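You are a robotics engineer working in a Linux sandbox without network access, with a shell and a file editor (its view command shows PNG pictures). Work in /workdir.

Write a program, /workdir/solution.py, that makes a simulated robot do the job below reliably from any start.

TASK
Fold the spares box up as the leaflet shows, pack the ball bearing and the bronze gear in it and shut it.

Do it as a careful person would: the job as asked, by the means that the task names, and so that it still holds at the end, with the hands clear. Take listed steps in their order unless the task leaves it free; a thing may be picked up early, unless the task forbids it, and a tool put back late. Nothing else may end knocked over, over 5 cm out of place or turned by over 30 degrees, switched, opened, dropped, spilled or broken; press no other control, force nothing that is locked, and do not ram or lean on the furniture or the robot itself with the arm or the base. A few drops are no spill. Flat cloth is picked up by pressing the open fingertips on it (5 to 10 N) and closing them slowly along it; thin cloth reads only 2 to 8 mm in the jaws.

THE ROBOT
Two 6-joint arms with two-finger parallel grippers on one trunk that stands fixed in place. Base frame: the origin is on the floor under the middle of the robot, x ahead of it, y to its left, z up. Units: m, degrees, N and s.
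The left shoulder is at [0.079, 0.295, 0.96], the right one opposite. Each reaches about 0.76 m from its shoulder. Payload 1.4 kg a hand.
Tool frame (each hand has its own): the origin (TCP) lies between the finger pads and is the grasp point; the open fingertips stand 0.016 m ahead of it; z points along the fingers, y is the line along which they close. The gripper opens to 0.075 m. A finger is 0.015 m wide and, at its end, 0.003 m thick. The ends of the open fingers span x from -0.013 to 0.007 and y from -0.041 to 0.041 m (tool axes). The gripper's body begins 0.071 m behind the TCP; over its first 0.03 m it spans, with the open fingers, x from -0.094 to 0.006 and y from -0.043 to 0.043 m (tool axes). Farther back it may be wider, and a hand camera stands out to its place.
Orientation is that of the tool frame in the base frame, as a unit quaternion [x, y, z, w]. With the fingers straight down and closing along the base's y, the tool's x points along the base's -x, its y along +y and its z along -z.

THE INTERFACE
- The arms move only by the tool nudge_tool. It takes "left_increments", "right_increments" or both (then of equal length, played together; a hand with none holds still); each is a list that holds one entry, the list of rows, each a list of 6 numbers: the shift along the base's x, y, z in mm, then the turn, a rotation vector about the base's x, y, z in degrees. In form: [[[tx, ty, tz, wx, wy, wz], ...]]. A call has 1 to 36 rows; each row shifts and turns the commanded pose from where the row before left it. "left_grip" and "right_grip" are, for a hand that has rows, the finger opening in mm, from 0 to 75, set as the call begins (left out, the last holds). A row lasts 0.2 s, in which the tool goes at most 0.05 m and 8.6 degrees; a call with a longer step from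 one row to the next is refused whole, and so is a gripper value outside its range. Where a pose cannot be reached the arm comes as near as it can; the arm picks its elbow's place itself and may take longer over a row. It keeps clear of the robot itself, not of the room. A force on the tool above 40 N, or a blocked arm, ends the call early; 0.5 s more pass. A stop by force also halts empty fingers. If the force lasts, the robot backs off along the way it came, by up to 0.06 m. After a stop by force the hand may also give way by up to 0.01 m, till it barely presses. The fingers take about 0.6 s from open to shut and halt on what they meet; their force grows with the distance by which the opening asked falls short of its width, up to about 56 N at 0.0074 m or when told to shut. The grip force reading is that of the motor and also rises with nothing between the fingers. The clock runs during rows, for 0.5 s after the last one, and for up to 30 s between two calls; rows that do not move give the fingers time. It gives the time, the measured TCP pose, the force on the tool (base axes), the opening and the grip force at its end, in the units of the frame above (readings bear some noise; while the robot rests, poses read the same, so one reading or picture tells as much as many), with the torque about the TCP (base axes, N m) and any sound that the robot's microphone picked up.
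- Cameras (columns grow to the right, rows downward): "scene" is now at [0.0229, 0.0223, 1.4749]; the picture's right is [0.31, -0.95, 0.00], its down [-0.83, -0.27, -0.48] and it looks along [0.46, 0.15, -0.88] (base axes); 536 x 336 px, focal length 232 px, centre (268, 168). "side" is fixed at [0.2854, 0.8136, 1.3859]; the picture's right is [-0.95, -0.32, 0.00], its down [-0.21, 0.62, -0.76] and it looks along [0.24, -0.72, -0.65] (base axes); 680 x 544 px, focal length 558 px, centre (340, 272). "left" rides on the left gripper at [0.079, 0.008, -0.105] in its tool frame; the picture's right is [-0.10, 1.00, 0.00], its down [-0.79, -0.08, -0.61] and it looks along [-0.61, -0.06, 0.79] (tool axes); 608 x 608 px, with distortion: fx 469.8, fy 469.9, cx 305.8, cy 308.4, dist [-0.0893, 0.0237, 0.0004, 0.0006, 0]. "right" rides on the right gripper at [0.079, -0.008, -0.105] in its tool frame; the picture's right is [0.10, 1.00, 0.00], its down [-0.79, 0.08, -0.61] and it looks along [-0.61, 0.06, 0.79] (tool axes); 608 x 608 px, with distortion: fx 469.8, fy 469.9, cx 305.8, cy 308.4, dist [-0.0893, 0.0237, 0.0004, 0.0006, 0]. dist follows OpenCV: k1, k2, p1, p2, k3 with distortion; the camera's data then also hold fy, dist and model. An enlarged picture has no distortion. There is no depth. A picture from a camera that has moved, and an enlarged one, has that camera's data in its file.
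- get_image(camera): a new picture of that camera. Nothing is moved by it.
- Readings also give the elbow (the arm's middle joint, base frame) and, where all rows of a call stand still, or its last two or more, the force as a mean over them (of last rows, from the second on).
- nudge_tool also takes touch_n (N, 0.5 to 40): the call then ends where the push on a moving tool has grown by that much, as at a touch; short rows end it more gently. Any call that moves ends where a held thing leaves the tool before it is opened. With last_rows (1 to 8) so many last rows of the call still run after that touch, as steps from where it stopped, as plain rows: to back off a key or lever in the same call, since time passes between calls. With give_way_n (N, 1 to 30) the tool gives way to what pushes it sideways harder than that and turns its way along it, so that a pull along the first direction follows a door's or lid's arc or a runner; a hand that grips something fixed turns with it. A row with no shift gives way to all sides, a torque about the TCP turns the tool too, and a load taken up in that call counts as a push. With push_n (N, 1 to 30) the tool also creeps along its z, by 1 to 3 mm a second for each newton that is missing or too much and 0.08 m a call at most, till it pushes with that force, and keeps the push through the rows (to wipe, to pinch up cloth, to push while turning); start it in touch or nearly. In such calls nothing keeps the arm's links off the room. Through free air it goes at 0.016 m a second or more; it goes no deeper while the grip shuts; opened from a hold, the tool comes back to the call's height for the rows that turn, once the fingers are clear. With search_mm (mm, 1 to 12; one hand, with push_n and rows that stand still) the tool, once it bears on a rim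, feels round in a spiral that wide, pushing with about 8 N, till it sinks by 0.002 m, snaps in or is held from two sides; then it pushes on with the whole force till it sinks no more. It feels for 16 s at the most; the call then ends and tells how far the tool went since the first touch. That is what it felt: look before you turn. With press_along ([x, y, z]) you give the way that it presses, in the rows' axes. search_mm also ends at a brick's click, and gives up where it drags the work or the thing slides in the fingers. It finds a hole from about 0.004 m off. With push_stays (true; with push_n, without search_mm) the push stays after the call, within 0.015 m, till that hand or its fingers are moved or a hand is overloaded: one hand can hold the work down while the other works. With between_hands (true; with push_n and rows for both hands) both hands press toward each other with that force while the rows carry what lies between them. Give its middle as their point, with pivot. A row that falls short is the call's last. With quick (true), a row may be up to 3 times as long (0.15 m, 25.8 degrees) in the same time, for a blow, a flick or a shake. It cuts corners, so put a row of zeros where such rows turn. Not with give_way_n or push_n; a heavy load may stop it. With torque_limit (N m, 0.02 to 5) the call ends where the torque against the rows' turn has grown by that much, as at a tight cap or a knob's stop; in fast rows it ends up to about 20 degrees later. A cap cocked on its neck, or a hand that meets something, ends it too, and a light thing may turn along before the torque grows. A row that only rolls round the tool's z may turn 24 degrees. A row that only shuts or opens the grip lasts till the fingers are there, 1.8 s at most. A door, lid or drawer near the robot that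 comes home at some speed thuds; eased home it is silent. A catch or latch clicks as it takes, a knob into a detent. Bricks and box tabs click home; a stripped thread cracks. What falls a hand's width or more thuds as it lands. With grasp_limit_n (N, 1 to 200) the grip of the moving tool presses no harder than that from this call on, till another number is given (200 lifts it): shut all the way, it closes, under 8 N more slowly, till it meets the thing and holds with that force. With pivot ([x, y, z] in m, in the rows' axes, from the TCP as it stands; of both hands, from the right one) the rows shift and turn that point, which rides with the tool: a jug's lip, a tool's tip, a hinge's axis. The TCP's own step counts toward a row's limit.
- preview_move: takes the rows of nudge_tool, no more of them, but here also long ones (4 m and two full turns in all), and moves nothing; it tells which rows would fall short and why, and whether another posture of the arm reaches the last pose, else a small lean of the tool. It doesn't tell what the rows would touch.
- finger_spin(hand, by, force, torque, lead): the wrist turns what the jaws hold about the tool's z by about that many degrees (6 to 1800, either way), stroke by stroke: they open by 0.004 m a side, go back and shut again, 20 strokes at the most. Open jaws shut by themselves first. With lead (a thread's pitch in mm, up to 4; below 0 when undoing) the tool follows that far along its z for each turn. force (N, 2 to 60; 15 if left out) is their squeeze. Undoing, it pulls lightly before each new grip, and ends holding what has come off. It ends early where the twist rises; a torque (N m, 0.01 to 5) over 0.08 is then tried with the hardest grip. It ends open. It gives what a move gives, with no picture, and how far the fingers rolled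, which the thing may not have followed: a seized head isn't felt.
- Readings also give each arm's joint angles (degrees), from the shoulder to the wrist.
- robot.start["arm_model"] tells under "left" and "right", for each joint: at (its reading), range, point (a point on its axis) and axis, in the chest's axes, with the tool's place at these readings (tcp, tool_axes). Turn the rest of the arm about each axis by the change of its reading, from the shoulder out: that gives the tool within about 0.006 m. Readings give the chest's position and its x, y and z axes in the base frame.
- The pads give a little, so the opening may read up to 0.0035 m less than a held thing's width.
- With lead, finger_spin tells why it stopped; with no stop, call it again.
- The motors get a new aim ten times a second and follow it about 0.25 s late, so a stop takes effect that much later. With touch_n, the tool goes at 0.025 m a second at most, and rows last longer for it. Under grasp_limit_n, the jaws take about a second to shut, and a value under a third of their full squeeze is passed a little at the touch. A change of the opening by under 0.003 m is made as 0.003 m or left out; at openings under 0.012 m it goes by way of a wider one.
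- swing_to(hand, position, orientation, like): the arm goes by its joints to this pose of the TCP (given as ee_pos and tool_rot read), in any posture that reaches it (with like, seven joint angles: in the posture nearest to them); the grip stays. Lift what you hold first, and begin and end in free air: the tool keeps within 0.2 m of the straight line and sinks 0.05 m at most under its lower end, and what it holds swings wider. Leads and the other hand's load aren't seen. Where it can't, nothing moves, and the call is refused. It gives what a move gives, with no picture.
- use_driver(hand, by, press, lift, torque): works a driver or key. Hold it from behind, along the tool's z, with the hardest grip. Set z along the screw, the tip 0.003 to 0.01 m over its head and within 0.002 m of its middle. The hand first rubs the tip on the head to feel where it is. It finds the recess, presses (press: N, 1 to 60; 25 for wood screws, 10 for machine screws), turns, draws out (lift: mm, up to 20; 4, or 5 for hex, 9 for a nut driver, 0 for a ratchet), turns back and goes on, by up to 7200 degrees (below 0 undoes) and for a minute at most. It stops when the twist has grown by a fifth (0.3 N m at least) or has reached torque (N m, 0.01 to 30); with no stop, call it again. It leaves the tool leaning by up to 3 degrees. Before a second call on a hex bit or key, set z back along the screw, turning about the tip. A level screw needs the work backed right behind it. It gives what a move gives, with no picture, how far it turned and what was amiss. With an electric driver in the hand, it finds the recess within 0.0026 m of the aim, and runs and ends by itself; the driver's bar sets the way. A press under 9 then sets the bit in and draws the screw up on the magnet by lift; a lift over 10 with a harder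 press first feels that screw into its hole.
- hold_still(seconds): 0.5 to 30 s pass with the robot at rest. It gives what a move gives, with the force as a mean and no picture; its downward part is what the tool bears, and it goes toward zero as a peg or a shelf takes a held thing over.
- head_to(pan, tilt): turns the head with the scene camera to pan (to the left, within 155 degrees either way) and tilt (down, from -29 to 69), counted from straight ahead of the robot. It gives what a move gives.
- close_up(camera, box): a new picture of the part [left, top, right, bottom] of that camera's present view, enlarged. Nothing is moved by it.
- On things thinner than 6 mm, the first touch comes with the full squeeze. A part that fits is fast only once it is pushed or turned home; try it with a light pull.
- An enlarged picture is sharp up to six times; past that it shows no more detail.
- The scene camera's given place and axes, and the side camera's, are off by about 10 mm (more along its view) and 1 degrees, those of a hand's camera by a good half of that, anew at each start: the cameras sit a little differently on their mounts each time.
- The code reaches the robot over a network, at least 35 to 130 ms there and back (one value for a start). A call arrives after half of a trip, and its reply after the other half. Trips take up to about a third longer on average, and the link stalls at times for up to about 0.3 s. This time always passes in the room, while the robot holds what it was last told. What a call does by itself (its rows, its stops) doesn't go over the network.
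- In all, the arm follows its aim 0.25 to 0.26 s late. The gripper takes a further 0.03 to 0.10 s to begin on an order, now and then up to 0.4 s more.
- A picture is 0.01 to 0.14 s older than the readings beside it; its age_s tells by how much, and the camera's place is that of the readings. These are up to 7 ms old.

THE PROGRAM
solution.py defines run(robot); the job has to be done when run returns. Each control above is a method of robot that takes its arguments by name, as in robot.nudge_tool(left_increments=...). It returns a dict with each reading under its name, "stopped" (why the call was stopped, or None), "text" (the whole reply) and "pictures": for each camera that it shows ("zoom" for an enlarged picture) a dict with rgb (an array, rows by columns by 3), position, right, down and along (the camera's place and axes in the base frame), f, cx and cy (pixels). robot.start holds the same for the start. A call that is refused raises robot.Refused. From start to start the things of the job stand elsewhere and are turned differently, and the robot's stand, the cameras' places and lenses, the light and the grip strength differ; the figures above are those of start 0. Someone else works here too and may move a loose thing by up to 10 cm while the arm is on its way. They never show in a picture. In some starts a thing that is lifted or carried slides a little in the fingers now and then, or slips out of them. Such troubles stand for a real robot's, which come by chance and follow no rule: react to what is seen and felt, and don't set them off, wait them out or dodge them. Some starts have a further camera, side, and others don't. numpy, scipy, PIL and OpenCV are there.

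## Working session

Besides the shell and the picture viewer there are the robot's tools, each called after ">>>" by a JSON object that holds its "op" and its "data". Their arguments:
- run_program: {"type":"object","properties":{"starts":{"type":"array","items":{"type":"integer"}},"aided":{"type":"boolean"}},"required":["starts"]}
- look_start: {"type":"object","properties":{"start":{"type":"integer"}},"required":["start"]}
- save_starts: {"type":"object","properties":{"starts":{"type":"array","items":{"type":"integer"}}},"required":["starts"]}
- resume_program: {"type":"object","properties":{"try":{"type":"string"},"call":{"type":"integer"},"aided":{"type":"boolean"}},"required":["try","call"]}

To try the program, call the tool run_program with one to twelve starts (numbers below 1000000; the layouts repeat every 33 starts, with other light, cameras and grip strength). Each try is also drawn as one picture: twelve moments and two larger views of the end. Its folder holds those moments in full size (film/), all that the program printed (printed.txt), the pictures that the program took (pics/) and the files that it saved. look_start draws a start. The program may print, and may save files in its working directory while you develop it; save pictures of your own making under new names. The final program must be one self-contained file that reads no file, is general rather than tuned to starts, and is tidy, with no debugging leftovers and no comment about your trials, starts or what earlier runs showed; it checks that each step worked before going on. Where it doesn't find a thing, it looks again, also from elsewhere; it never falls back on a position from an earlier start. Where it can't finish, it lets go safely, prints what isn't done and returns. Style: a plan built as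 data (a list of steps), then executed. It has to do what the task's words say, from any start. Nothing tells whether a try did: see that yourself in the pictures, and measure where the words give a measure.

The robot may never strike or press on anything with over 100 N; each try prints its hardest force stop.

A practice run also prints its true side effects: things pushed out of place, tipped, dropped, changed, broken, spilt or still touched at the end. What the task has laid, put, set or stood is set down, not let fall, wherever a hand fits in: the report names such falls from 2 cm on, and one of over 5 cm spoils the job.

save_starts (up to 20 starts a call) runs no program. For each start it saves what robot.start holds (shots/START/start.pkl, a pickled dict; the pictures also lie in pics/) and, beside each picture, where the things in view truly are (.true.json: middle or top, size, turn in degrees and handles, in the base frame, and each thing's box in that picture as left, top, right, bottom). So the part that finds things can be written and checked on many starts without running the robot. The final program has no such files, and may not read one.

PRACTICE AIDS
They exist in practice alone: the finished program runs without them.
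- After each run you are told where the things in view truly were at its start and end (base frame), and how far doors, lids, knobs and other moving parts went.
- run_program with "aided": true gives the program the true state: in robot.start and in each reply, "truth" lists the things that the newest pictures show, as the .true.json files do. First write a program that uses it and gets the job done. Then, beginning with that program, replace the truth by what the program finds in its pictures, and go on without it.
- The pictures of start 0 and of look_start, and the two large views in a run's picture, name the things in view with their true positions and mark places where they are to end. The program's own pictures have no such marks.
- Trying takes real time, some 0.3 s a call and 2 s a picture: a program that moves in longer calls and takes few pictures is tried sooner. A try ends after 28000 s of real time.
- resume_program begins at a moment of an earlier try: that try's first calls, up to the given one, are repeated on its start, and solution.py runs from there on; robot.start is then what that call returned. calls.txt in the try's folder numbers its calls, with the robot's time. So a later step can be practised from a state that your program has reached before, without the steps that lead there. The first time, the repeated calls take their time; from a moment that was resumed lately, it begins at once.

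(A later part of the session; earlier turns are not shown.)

```bash
cd /workdir; cat dev/driver.py; cat dev/d_rig.py | sed -n 1,140p
```

```text
import traceback
RESUME=None; STOP=None; FILM=(); PATCH=None; QUIT=None; LIMIT=2600
class Quit(BaseException): pass
filming=None
cv2.setNumThreads(1)
def stamp(b): return '%4d %4.0f w%4.0f'%(b.rig.robot.n,b.rig.robot.clock,time.time()-T0)
def fn_name(f):
    a=''
    while hasattr(f,'func'): a=' '.join(SHORT.get(x,str(x)) for x in f.args if isinstance(x,(str,int,float))); f=f.func
    return f.__name__+' '+a
def compare(b,tag=''):
    spy=b.rig.robot; box=b.box; t=truth_box(spy) if spy.T else None
    o=['   box (%.0f %.0f %.0f)'%(*box.centre[:2],box.yaw)]
    if t: o.append('d(%.1f %.1f %.1f)'%(*(box.centre-t.centre)[:2],wrap(box.yaw-t.yaw)))
    tb=spy.T.get('spares box')
    if tb and tb['tilt']: o.append('TILT %s'%tb['tilt'])
    for k,v in SHORT.items():
        tr=spy.T.get('spares box '+k); a=box.angles[k]
        if tr:
            if (abs(tr['now'])>1.5 or abs(a)>1.5) and not (b.latched() and k in LATCHED and abs(tr['now']-a)<5): o.append('%s %.0f/%.0f%s%s'%(v,a,tr['now'],'' if 'spares box '+k in spy.fresh else '?','!' if abs(a-tr['now'])>8 else ''))
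        elif abs(a)>1.5: o.append('%s %.0f'%(v,a))
    log(stamp(b),*o,'ag %.2f'%b.agreement,tag)
def wrapm(cls,name):
    old=getattr(cls,name)
    def deco(f):
        setattr(cls,name,lambda s,*a,**k: f(old,s,*a,**k)); return f
    return deco
def snap(b,name,cam='side'):
    try: p=b.rig.robot.get_image(camera=cam)['pictures'][cam]
    except Exception: p=b.rig.robot.get_image(camera='scene')['pictures']['scene']
    cv2.imwrite(name+'.jpg',np.asarray(p['rgb'])[:,:,::-1])
@wrapm(Bench,'close_view')
def _(old,s,*boxes):
    r=old(s,*boxes); s.rig.robot.view=r; return r
@wrapm(Bench,'look')
def _(old,s,expected,*a,**k):
    t=time.process_time(); spy=s.rig.robot; before=s.box
    try: old(s,expected,*a,**k)
    finally:
        if QUIT and QUIT(s): s.quit=True
        compare(s,'%.1fs'%(time.process_time()-t)); v=spy.view[0]; tb=truth_box(spy) if spy.T else None
        cv2.imwrite('v%04d.png'%spy.n,v.rgb[:,:,::-1]); desc_=lambda b: b and (b.centre,b.yaw,b.angles)
        pickle.dump(({k:x for k,x in v.__dict__.items() if k not in('rgb','smooth')},desc_(before),desc_(expected),desc_(s.box),desc_(tb),s.things),open('v%04d.pkl'%spy.n,'wb'))
@wrapm(Bench,'find_things')
def _(old,s,*a,**k):
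    old(s,*a,**k); T=s.rig.robot.T
    log(stamp(s),'   things',*['%s %s'%(n[-4:],p.round())+(' d%s'%(p-to_world(T[n]['centre'])+THINGS[n][1]/2*EZ).round() if n in T else '') for n,p in s.things.items()])
@wrapm(Bench,'locate_head')
def _(old,s):
    r=old(s); compare(s,'head %s'%r); return r
@wrapm(Bench,'calibrate')
def _(old,s,*a):
    old(s,*a); log(stamp(s),'   sightings',[(len(a.sightings),a.tips_seen is not None) for a in s.rig.arms.values()],'front %.0f'%s.table.front)
@wrapm(Bench,'best_place')
def _(old,s,station,plan):
    t=time.process_time(); r=old(s,station,plan); log(stamp(s),'   place %.2f (%.0f %.0f %.0f) %.0fs'%(r[0],*r[1].centre[:2],r[1].yaw,time.process_time()-t)); return r
@wrapm(Bench,'attempt')
def _(old,s,act,*a):
    def f(*a):
        c=a[-1]
        if c.side: log(stamp(s),'  >',fn_name(act),'%.2f'%c.score,c.side[0].upper(),desc(c.path),'' if c.second is None else c.second if np.isscalar(c.second) else '| '+desc(c.second))
        global filming
        if s.rig.robot.clock>LIMIT or getattr(s,'quit',0): raise Quit()
        if any(fn_name(act).startswith(x) for x in FILM): keep(s,None); filming=s,c.side
        try: act(*a)
        except Failed as e:
            log(stamp(s),'   TROUBLE',e,[(x.name,x.lineno) for x in traceback.extract_tb(e.__traceback__) if x.name not in('f','<lambda>','go','move','send','stopped')]); snap(s,'t%04d'%s.rig.robot.n); raise
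        finally: filming=None
    old(s,f,*a)
def frame(tag,sides):
    b,side=filming; rig=b.rig; spy=rig.robot; Rb=rot_z(b.box.yaw); o=[]; cam=FILM_CAM or side
    pic=spy.get_image(camera=cam)['pictures'][cam]; name='f%04d'%spy.n; cv2.imwrite(name+'.jpg',np.asarray(pic['rgb'])[:,:,::-1])
    for h in sides:
        a=rig.arms[h]; p,R=a.pose(); e=p-a.goal[0] if a.goal else p*0
        o.append('%s p%s e%s r%s F%s g%.1f s%.0f'%(h[0].upper(),(p-b.box.centre)@Rb,e@Rb,(rotvec(R@a.goal[1].T)@Rb).round() if a.goal else '',(tipforce(a)@Rb).round(),a.gap,a.squeeze))
    log('    ',name,tag,*o,' '.join('%s %.0f'%(v,spy.T['spares box '+k]['now']) for k,v in SHORT.items() if v in WATCH and 'spares box '+k in spy.fresh))
FILM_CAM=None; WATCH=('FW','TOP','IW','RFE','LFE','RS','LS')
for nm in('follow','grip'):
    @wrapm(Rig,nm)
    def _(old,s,side,*a,nm=nm,**k):
        try: old(s,side,*a,**k)
        finally:
            if filming: frame(nm[0],[side])
@wrapm(Rig,'settle')
def _(old,s,side,*a,**k):
    try: old(s,side,*a,**k)
    except Failed:
        a=s.arms[side]; log('   settle miss',a.pose()[0]-a.goal[0],'at',a.goal[0],'force',a.force,'tip',tipforce(a)); raise
    if filming and filming[1]==side: frame('s',[side])
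_execute=execute
def execute(bench,step,*a):
    if not step.done(): log(stamp(bench),'==',step.title)
    r=_execute(bench,step,*a)
    if not r: log(stamp(bench),'NOT DONE',step.title)
    return r
def keep(bench,k):
    views=[v for v in [bench.rig.scene]+[a.tips_seen[0] for a in bench.rig.arms.values() if a.tips_seen] if v]
    for v in views[1:]: v.rgb=v.smooth=None
    st,rp=bench.station,bench.rig.reply; bench.station=st and tuple(st); bench.rig.reply=None
    save((bench,k),bench.rig,'k%04d'%bench.rig.robot.n); bench.station,bench.rig.reply=st,rp
def run(robot):
    log('wall',time.strftime('%X'))
    if RESUME:
        (bench,k),spy=load('/workdir/runs/'+RESUME+'.pkl',robot); bench.rig.robot=spy; bench.rig.reply=robot.start
        bench.station=next((s for s in(FLAT,TRAY,LID,SHUT) if bench.station and s[0]==bench.station[0] and len(s[2])==len(bench.station[2])),None)
        if PATCH:
            call,k=PATCH; spy.n=call; d=pickle.load(open('/workdir/runs/%s/v%04d.pkl'%(RESUME.split('/')[0],call),'rb')); bench.box=Box(*d[3]); bench.things=d[5]
            bench.rig.note(robot.start)
            for a in bench.rig.arms.values(): a.exact=False
            bench.park()
    else: bench,k=Bench(Rig(Spy(robot))),0
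    plan=build_plan(bench)
    if isinstance(k,str): k=[s.title for s in plan].index(k)
    try:
        for step in plan[k:]:
            if STOP and STOP in step.title: break
            if not step.done(): keep(bench,step.title)
            if not execute(bench,step) and step.needed: break
        else: log('ALL DONE')
    except Quit: log('QUIT')
    except Exception: log(traceback.format_exc()[-1200:])
    keep(bench,step.title); snap(bench,'end'); log(stamp(bench),bench.rig.robot.state()); log('wall',time.strftime('%X'))
# ---------------------------------------------------------------- motion

NO_LOAD = np.zeros(6)
EASE = vec(0.35, 0.1, 0.02, 0)         # what is left of a move's last step after each of its closing rows


def push(force, offset=np.zeros(3)):
    """The load of a force that acts at this offset from the middle of the fingertips."""
    force, offset = np.broadcast_arrays(force, offset)
    return np.concatenate([force, cross(offset, force)], -1)


def hand_axes(fingers, x):
    """Tool axes with the fingers along one direction and the camera's side toward another."""
    z = unit(fingers)
    x = unit(x - z * dot(z, x)[..., None])
    return np.stack(np.broadcast_arrays(x, cross(z, x), z), -1)


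def down(heading, lean=(0, 0, 0)):
    """Fingers down, their broad back toward this heading; lean is the angle and way by which the wrist leans over."""
    return rot(np.cross(EZ, lean)) @ rot_z(heading) @ np.diag([-1.0, 1, -1])


class Rig:
    """Moves the hands along true poses, and takes pictures."""

    def __init__(self, robot):
        self.robot = robot
        self.arms = {side: Arm(robot.start, side) for side in HANDS}
        self.scene = None
        self.reply = robot.start
        self.clicks = 0

    def send(self, commands, grips=None, **options):
        """Play joint commands, given for each hand as lists of equal length."""
        for side, gap in (grips or {}).items():
            self.arms[side].opening = gap
        rows = {side: [] for side in commands}
        for step in zip(*commands.values()):
            starts = [self.arms[side].command for side in commands]
            whole = np.array([self.arms[side].row_to(q) for side, q in zip(commands, step)])
            parts = int(max(np.linalg.norm(whole[:, :3], axis=1).max() / 45, np.linalg.norm(whole[:, 3:], axis=1).max() / 8)) + 1
            for side, q0, q1 in zip(commands, starts, step):
                self.arms[side].command = q0
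                rows[side] += [self.arms[side].row_to(q0 + (q1 - q0) * (i + 1) / parts).tolist() for i in range(parts)]
        for first in range(0, len(rows[side]), 36):
            call = {side + "_increments": [part[first:first + 36]] for side, part in rows.items()}
            call.update({side + "_grip": float(gap) for side, gap in (grips or {}).items()})
            reply = self.robot.nudge_tool(**call, **options)
            self.note(reply)
            short = [line for line in reply["text"].split("\n") if "out of reach" in line]
            if reply["stopped"] or short:
                self.stopped(commands, str(reply["stopped"] or short[0]))

    def stopped(self, moving, reason):
        """A stop puts the commands where the hands are. After a slip the hand that stood still presses on as it did."""
        slipped = "left the tool" in reason
        before = {side: [arm.command] for side, arm in self.arms.items() if side not in moving and slipped}
        for side, arm in self.arms.items():
            if side in moving or self.reply["stopped"]:
                arm.command, arm.exact = arm.q.copy(), False
                if side not in before:
                    arm.wanted, arm.offset, arm.give, arm.goal = arm.q.copy(), np.zeros(6), np.zeros(6), None
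        if before:
            self.send(before)
        raise (Slipped if slipped else Failed)("a move was stopped: " + reason)

    def renew(self, side):
        """Tell the robot outright where a hand in free air is to be, so that its command is known again."""
        arm = self.arms[side]
        p, R = arm.chain(arm.command)[:2]
        self.note(self.robot.swing_to(hand=side, position=((p - R @ TIP + TABLE * EZ) / 1000).tolist(),
                                      orientation=Rotation.from_matrix(R).as_quat().tolist()))
        arm.exact = True

    def note(self, reply):
        for arm in self.arms.values():
            arm.read(reply)
        self.reply = reply
        self.clicks += sum(line.count("click") for line in reply["text"].split("\n") if "heard" in line)

    def wait(self, seconds):
        self.note(self.robot.hold_still(seconds=seconds))

    def move(self, paths, speed=150, grips=None, rest=0, **options):
        """Lead hands through waypoints (place, axes[, force]) together, at this speed in mm/s."""
        commands = {side: [] for side in paths}
        now = {side: self.arms[side].goal or (*self.arms[side].pose(), NO_LOAD) for side in paths}
        steps = {side: [] for side in paths}
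        legs = list(zip(*paths.values()))
        for ways in legs:
            last = ways is legs[-1]
            ways = {side: (*way, NO_LOAD)[:3] for side, way in zip(paths, ways)}
            turns = {side: rotvec(ways[side][1] @ now[side][1].T) for side in paths}
            count = 1 + int(max(max(np.linalg.norm(ways[side][0] - now[side][0]) / (0.2 * speed),
                                    np.linalg.norm(turns[side]) / 7,
                                    np.linalg.norm((ways[side][2] - now[side][2])[:3]) / 4) for side in paths))
            for side in paths:
                (p0, R0, f0), (p1, _, f1) = now[side], ways[side]
                for t in np.r_[np.arange(1, count), count - (EASE if last else EASE[-1:])] / count:
                    q = self.arms[side].solve(p0 + t * (p1 - p0), rot(t * turns[side]) @ R0)
                    if self.arms[side].margin(q) < 1.5:
                        raise Failed(f"the {side} hand cannot reach {np.round(p1)}")
                    steps[side].append((q, f0 + t * (f1 - f0)))
            now = ways
        for side in paths:
            arm = self.arms[side]
            commands[side] = [arm.aim(q, force) for q, force in steps[side]]
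            commands[side] += commands[side][-1:] * rest
            arm.goal = now[side]
        self.send(commands, grips, **options)

    def settle(self, side, within=1.2):
        """Correct a hand that is in free air till it reads at its goal. It does not press on where it meets something."""
        arm = self.arms[side]
        arm.learn_sag()
        before = np.inf
        for _ in range(6):
            miss = arm.pose()[0] - arm.goal[0]
            if norm(miss) < within or (arm.force @ unit(miss) > 13 and norm(miss) > before - 1):
                break
            before = norm(miss)
            q0, q1 = arm.command, arm.correct(arm.solve(*arm.goal[:2]))
            self.send({side: [q0 + (q1 - q0) * t for t in (0.75, 0.93, 1)]})
        arm.wanted, arm.offset = arm.q.copy(), arm.command - arm.q
        if norm(arm.pose()[0] - arm.goal[0]) > 9:
            raise Failed(f"something is in the way of the {side} hand")

    def go(self, side, *ways, speed=150, grip=None, within=None, rest=0, **options):
        self.move({side: list(ways)}, speed, None if grip is None else {side: grip}, rest, **options)
        if within:
            self.settle(side, within=within)

    def follow(self, side, ways, speed=60, most=8, **options):
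        """Lead a hand against a resistance, pushing harder where it stays behind, by up to about this many newtons."""
        for way in ways:
            self.go(side, way, speed=speed, **options)
            self.press_on(side, most)
```

```bash
cd /workdir; cp -r dev dev_old6; sed -n 75,124p dev/e_box.py; sed -n 140,204p dev/d_rig.py; grep -n "tips_seen" dev/*.py | grep -v "^dev/[e-k][0-9]"
```

```text
    def edge_height(self, name):
        origin, axes = self.panel(name)
        return (origin + axes @ vec(span(name), 0, -CARD / 2))[2]

    def toward(self, other, share, turned_share=None):
        """The box part of the way to where another lies, and to how it is folded."""
        turn = wrap(other.yaw - self.yaw) * (share if turned_share is None else turned_share)
        return Box(self.centre + share * (other.centre - self.centre), self.yaw + turn,
                   {name: angle + share * (other.angles[name] - angle) for name, angle in self.angles.items()})


def surface_points(outline, step=9):
    corners = np.array(outline, float)
    rim = [a + t * (b - a) for a, b in zip(corners, np.roll(corners, -1, 0))
           for t in np.linspace(0, 1, 1 + int(norm(b - a) / 6), endpoint=False)]
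    low, high = corners.min(0), corners.max(0)
    inner = [(x, y) for x in np.arange(low[0] + step, high[0], 1.5 * step) for y in np.arange(low[1] + step, high[1], 1.5 * step)
             if cv2.pointPolygonTest(corners.astype(np.float32), (x, y), True) > 4]
    return np.array([(x, y, CARD / 2) for x, y in rim + inner])


def extent(name):
    """A panel's length from its crease, and its two ends along the crease."""
    _, crease, out, outline = PANELS[name]
    corners = np.array(outline) - crease
    along = corners @ [-out[1], out[0]]
    return (corners @ out).max(), along.min(), along.max()


def span(name):
    """A panel's length, without the tabs of the inner wall."""
    return 42 if name == "inner wall" else extent(name)[0]


def carried(name):
    """A panel and all that hang on it."""
    return [name] + [panel for child in PANELS if PANELS[child][0] == name for panel in carried(child)]


SURFACES = {name: surface_points(panel[3]) for name, panel in PANELS.items()}
THINGS = {"ball bearing": (52, 18), "bronze gear": (54, 16)}       # width and height


def thing_points(name):
    """Points round a thing's upper rim, from the middle of its foot."""
    width, height = THINGS[name]
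    turns = np.arange(0, 360, 15)
    return vecs(width / 2 * cosd(turns), width / 2 * sind(turns), height)



    def press_on(self, side, most):
        arm = self.arms[side]
        arm.trim = arm.trim + 0.65 * (arm.wanted - arm.q)
        arm.trim *= min(1, 5 * most / (norm(arm.chain(arm.q + arm.trim)[0] - arm.chain(arm.q)[0]) + 0.01))

    def travel(self, goals, grips=None):
        """Take hands through free air to these postures, all joints turning evenly."""
        starts = {side: self.arms[side].wanted for side in goals}
        count = 3 + int(max(np.abs(goals[side] - starts[side]).max() for side in goals) / 6)
        commands = {}
        for side, q in goals.items():
            arm = self.arms[side]
            arm.trim, arm.goal = np.zeros(6), (*arm.true_chain(q)[:2], NO_LOAD)
            commands[side] = [arm.aim(starts[side] + t * (q - starts[side]), NO_LOAD)
                              for t in np.r_[np.arange(1, count), count - EASE] / count]
        self.send(commands, grips)

    def grip(self, side, gap, rows=3, **options):
        self.send({side: [self.arms[side].command] * rows}, {side: gap}, **options)

    def turn_head(self, pan):
        self.note(self.robot.head_to(pan=pan, tilt=60))
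        self.scene = View(self.robot.get_image(camera="scene")["pictures"]["scene"])

    def scene_view(self, low=None, high=None):
        """A picture from the head, placed where the camera truly is: the whole, or enlarged on a part of the room."""
        if low is None:
            view = View(self.robot.get_image(camera="scene")["pictures"]["scene"])
        else:
            size = vec(*self.scene.rgb.shape[1::-1])
            pixels = self.scene.project(np.array(list(product(*zip(low, high)))))
            part = np.r_[np.clip(pixels.min(0), 0, size - 30), np.clip(pixels.max(0), 30, size)]
            view = View(self.robot.close_up(camera="scene", box=part.astype(int).tolist())["pictures"]["zoom"])
        view.p, view.R = self.scene.p, self.scene.R
        return view

    def hand_view(self, side):
        """A picture of a hand's camera, placed where the camera truly is."""
        arm = self.arms[side]
        view = View(self.robot.get_image(camera=side)["pictures"][side])
        view.q = arm.joints_of(view)
        view.p, view.R = arm.camera_pose(view.q)
        return view

    def sight(self, side, view, points, ways):
        """Learn the arm's errors from a picture of a known outline."""
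        arm = self.arms[side]
        spread = locate_camera(view, points, ways, arm.camera[1].T @ -arm.camera[0])
        if spread is None:
            return False
        spread = 4 * spread + np.diag([0.7 ** 2] * 3 + [0.2 ** 2] * 3)
        arm.sightings.append((view.q, view.p, view.R, np.linalg.cholesky(np.linalg.inv(spread)).T))
        return True

    def sight_fingertips(self, side, views):
        arm = self.arms[side]
        corners = np.array([[6, way * (arm.gap / 2 + 1.4), 0] for way in (-1, 1)])
        offset, turn = arm.mount()
        pixels = find_fingertips(views, views[0].pixels((corners - offset) @ turn))
        if pixels is not None:
            arm.tips_seen = views[0], corners, pixels
        return pixels is not None


dev/b_arm.py:47:        self.tips_seen = None
dev/b_arm.py:177:            if self.tips_seen is not None:
dev/b_arm.py:178:                view, corners, pixels = self.tips_seen
dev/d_rig.py:201:            arm.tips_seen = views[0], corners, pixels
dev/driver.py:55:    old(s,*a); log(stamp(s),'   sightings',[(len(a.sightings),a.tips_seen is not None) for a in s.rig.arms.values()],'front %.0f'%s.table.front)
dev/driver.py:99:    views=[v for v in [bench.rig.scene]+[a.tips_seen[0] for a in bench.rig.arms.values() if a.tips_seen] if v]
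dev/h_job.py:139:                    if len(views) >= 3 and arm.tips_seen is None:
dev/h_job.py:151:        return all(len(arm.sightings) >= count and arm.tips_seen for arm in self.rig.arms.values())
dev/p1.py:27:    for a in rig.arms.values(): a.tips_seen=None
```

View /workdir/runs/093_start5/film.png

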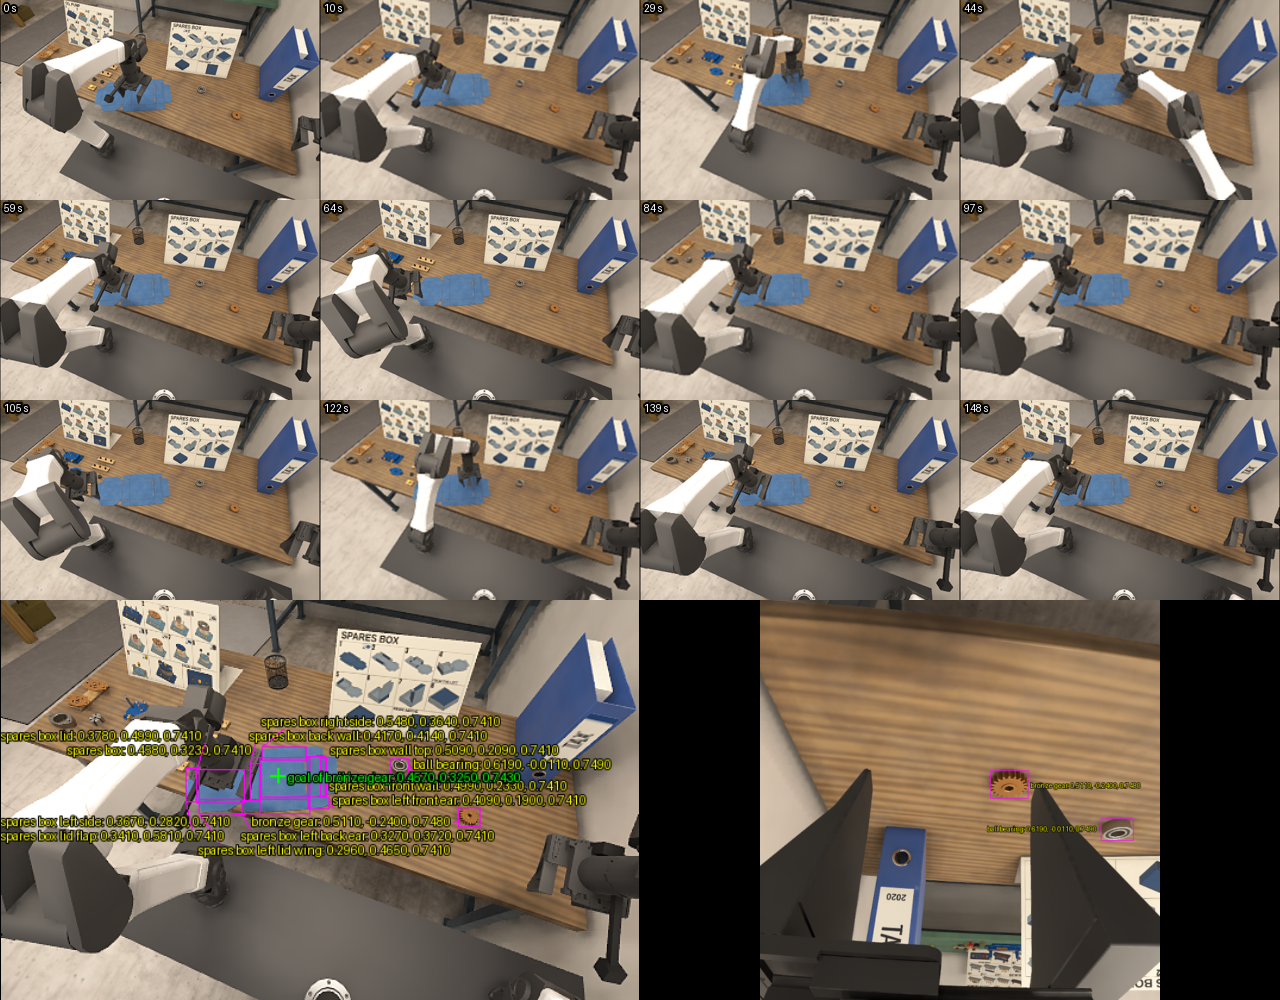

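```bash
cd /workdir; grep -n -A32 "^def find_fingertips" dev/c_view.py; sed -n 36,60p dev/b_arm.py; sed -n 158,200p dev/b_arm.py; sed -n 1,30p dev/f_plan.py; grep -n -A70 "^class Likeness" dev/e_see.py
```

```text
108:def find_fingertips(views, expected):
109-    """The two fingertips' ends in pictures of one hand camera: what stays dark while the background changes."""
110-    bright = np.max([v.smooth.max(2) for v in views], 0)
111-    tips = []
112-    for u, v in expected.astype(int):
113-        patch = cv2.resize(bright[v - 50:v + 70, u - 55:u + 55], None, fx=4, fy=4, interpolation=cv2.INTER_LINEAR)
114-        finger, ground = np.percentile(patch[-120:], 12), np.percentile(patch[:80], 30)
115-        count, labels, stats, _ = cv2.connectedComponentsWithStats((patch < (finger + ground) / 2).astype(np.uint8))
116-        if count < 2:
117-            return None
118-        blob = labels == 1 + np.argmax(stats[1:, cv2.CC_STAT_AREA])
119-        top = np.flatnonzero(blob.sum(1) >= 6)[0]
120-        columns = np.flatnonzero(blob[min(top + 16, len(blob) - 1)])
121-        if top == 0 or not 25 < len(columns) < 70:
122-            return None
123-        tips.append((u - 55 + (columns.mean() + 0.5) / 4, v - 50 + top / 4))
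124-    return np.array(tips)
125-
126-
        self.q0 = np.array(model["at"])[JOINTS]
        self.limits = np.array(model["range"])[JOINTS]
        self.points = np.array(model["point"])[JOINTS] * 1000 + chest
        self.axes = unit(np.array(model["axis"])[JOINTS])
        self.spins = cross(np.eye(3), self.axes[:, None])
        self.R0 = Rotation.from_matrix(np.array(model["tool_axes"]).T).as_matrix()
        self.tip0 = np.array(model["tcp"]) * 1000 + chest + self.R0 @ TIP
        view = View(start["pictures"][side])
        self.camera = self.R0.T @ (view.p - to_world(start[side + "_ee_pos"])) - TIP, self.R0.T @ view.R
        self.error = ERROR_MEAN.copy()
        self.sightings = []
        self.tips_seen = None
        self.sag = SAG.copy()
        self.slack = np.zeros(6)
        self.q = self.q0.copy()
        self.read(start)
        self.command = self.q.copy()
        self.wanted = self.q.copy()
        self.offset = np.zeros(6)
        self.trim = np.zeros(6)
        self.give = np.zeros(6)
        self.goal = None
        self.exact = True
        self.opening = self.gap

        p, R = self.true_chain(q, error, torque)[:2]
        offset, turn = self.mount(error)
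        return p + R @ offset, R @ turn

    def joints_of(self, view):
        """The joint readings that belong to a picture of this arm's camera."""
        R = view.R @ self.camera[1].T
        return self.invert(self.chain, view.p - R @ self.camera[0], R)[0] - PLAY * self.slack

    def calibrate(self):
        """Fit the error model to the camera poses and fingertips seen so far."""
        torques = [self.weight_torque(q) for q, *_ in self.sightings]
        lever = self.camera[1].T @ -self.camera[0]

        def misses(e):
            out = [(e - ERROR_MEAN) / ERROR_SIGMA]
            for (q, p, R, weight), torque in zip(self.sightings, torques):
                pc, Rc = self.camera_pose(q, e, torque)
                out.append(weight @ np.r_[R.T @ (pc + Rc @ lever - p) - lever, rotvec(R.T @ Rc)])
            if self.tips_seen is not None:
                view, corners, pixels = self.tips_seen
                offset, turn = self.mount(e)
                out.append((view.pixels((corners - offset) @ turn) - pixels).ravel() / 0.6)
            return np.concatenate(out)

        self.error = least_squares(misses, self.error, x_scale=ERROR_SIGMA, loss="soft_l1", f_scale=2.5, max_nfev=8).x

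    def friction(self, q):
        return FRICTION + FRICTION_PER_LOAD * np.abs(self.weight_torque(q))

    def aim(self, q, load):
        """The command that brings the joints on to q through their friction and exerts a load (force, torque)."""
        give = self.yielding(q, load)
        step = q - self.wanted + LINK_FLEX * (give - self.give)
        share = 1 - np.exp(-np.abs(step) / (0.08 if load[2] > -8 else 0.3))
        self.offset += (self.sag + np.sign(step) * self.friction(q) - self.offset) * share
        self.slack += (np.sign(step) - self.slack) * share
        self.wanted, self.give = q, give
        ahead = self.offset + self.trim + give
        return q + ahead * min(1, MOST_LAG / (self.lag(q, ahead) + 1))

    def learn_sag(self):
        """After a free move: learn from how far the moving joints stayed behind their command."""
# ---------------------------------------------------------------- choosing how to hold the hands

# A finger by height over its tip: where its sloping edge lies along the tool's x, and how thick it is.
FIN_HEIGHT, FIN_EDGE, FIN_THICK = np.array([(0, -5.5, 2.5), (16, -20, 6), (26, -30, 8), (36, -40, 12), (56, -62, 21), (71, -95, 27)]).T
FIN_FRONT = 6.5
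PARKED = {"left": (vec(290, 330, 190), down(0, (-20, 0, 0))), "right": (vec(290, -330, 190), down(0, (-20, 0, 0)))}
AWAY = {"left": (vec(240, 430, 190), down(25, (-20, 0, 0))), "right": (vec(260, -340, 270), down(0, (-35, 0, 0)))}
HOLDS = np.array([down(heading, lean * vec(cosd(way), sind(way), 0)) for heading in range(0, 360, 15)
                  for lean in (0, 12, 24, 36, 48) for way in range(0, 360, 30) if lean or not way])

FINGER_SKIN = np.array([(x, way * np.interp(h, FIN_HEIGHT, FIN_THICK), -h) for h in range(0, 56, 3) for way in (-1, 1)
                        for x in np.linspace(FIN_FRONT, np.interp(h, FIN_HEIGHT, FIN_EDGE), 4 + h // 3)], np.float32)


def finger_points(gap=0, step=2):
    """Points along the fingers' edges, from the middle of the fingertips in the tool's axes."""
    h = np.r_[0:30:step, 30:71:5]
    edge, thick = np.interp(h, FIN_HEIGHT, FIN_EDGE), np.interp(h, FIN_HEIGHT, FIN_THICK)
    return np.concatenate([vecs(x, way * (gap / 2 + thick), -h) for x in (FIN_FRONT, edge) for way in (-1, 1)])


def lowest(R, gap=0):
    """The hand's lowest point, from the middle of the fingertips."""
    points = finger_points(gap) @ inverse(R)
    weight = np.exp(points[..., 2].min(-1, keepdims=True) - points[..., 2]) ** 3
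    return (points * weight[..., None]).sum(-2) / weight.sum(-1)[..., None]


def hand_distances(p, R, gap, points):
    """For each pose, how near the fingers and the gripper's body come to these points."""
86:class Likeness:
87-    """Fits a box to an overhead picture. Creases of which it shows nothing stay as they are expected to be, and none
88-    is taken to be folded much farther than it was to be at the most."""
89-
90-    def __init__(self, top, tints, expected, things=(), most=None):
91-        self.top, self.seen, self.expected = top, top.cardness(tints), expected
92-        self.most = {name: angle + 28 for name, angle in (most or expected.angles).items()}
93-        for place in things:
94-            cv2.circle(self.seen, top.pixels(place + 9 * EZ).astype(int).tolist(), int(33 / top.step), 0, -1)
95-
96-    def score(self, box):
97-        angles, expected, most = [vec(*part.values()) for part in (box.angles, self.expected.angles, self.most)]
98-        doubt = np.minimum(3 * np.abs(angles - expected), 50 + 0.3 * np.abs(angles - expected)) + 100 * np.maximum(angles - most, 0)
99-        return np.vdot(sketch(box, self.top), self.seen) * self.top.step ** 2 - doubt.sum()
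100-
101-    def placed(self, box, yaws):
102-        """The box at the place and turn at which it matches best."""
103-        middle, found = self.top.places.mean((0, 1)), []
104-        for yaw in yaws:
105-            trial = Box(middle - rot_z(yaw) @ vec(0, 60, 0), yaw, box.angles)
106-            cover = sketch(trial, self.top)
107-            _, score, _, spot = cv2.minMaxLoc(cv2.filter2D(self.seen, -1, cover, borderType=cv2.BORDER_CONSTANT))
108-            shift = (vec(*spot) - np.array(cover.shape[::-1]) // 2) * self.top.step
109-            found.append((score, Box(trial.centre[:2] + shift, yaw, box.angles)))
110-        return max(found, key=lambda pair: pair[0])[1]
111-
112-    def scanned(self, box, names):
113-        """The box with these creases, one after the other, at the angles that match best."""
114-        for name in names:
115-            angles = [box.angles[name], self.expected.angles[name], *np.arange(least_angle(box, name), self.most[name], 4)]
116-            box = max((box.folded({name: angle}) for angle in angles), key=self.score)
117-        return box
118-
119-    def refined(self, box, free, sizes):
120-        """The box after all small changes of its place and of the free creases that improve the match."""
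121-        arm = rot_z(-box.yaw) @ (corners_of(box).mean(0) - box.centre)
122-
123-        def made(x):
124-            trial = Box(x[:2] - (rot_z(x[2]) @ arm)[:2], x[2], box.angles | dict(zip(free, x[3:])))
125-            return trial.folded({name: max(trial.angles[name], least_angle(trial, name)) for name in free})
126-
127-        moves = np.diag([1, 1, 0.4] + [0.7 if name in ("back wall", "lid") else 2 for name in free])
128-        moves = np.array([*moves] + [2 * np.eye(len(moves))[3 + free.index(PANELS[name][0])] - 2.5 * np.eye(len(moves))[k]
129-                                     for k, name in enumerate(free, 3) if PANELS[name][0] in free and "ear" not in name])
130-        x = np.r_[(box.centre + rot_z(box.yaw) @ arm)[:2], box.yaw, [box.angles[name] for name in free]]
131-        best, before = self.score(box), x
132-        for size in sizes:
133-            drift, before = x - before, x
134-            for move in [drift, *moves * size]:
135-                for step in (move, -move):
136-                    while (score := self.score(made(x + step))) > best + 1:
137-                        best, x = score, x + step
138-        return made(x)
139-
140-    def agreement(self, box):
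141-        """The share of the box's outline that the picture bears out."""
142-        cover = sketch(box, self.top)
143-        rim = np.abs(cover - cv2.GaussianBlur(cover, (0, 0), 5 / self.top.step))
144-        return np.vdot(rim * (2 * cover - 1), self.seen) / rim.sum()
145-
146-
147-def find_thing(view, name, tints, low, high):
148-    """The foot of the bearing (bright rings round a dark one) or the gear (an orange disc) in a rectangle, or None."""
149-    top = Overhead(view, low[:2] - 36, high[:2] + 36, z=THINGS[name][1] - 1)
150-    radius = np.hypot(*np.mgrid[-36:37, -36:37])
151-
152-    def mean(picture, inner, outer):
153-        ring = ((radius >= inner) & (radius < outer)).astype(np.float32)
154-        return cv2.filter2D(np.nan_to_num(picture, nan=np.nanmean(picture)).astype(np.float32), -1, ring / ring.sum())
155-
156-    if np.isnan(top.tint).all():
```

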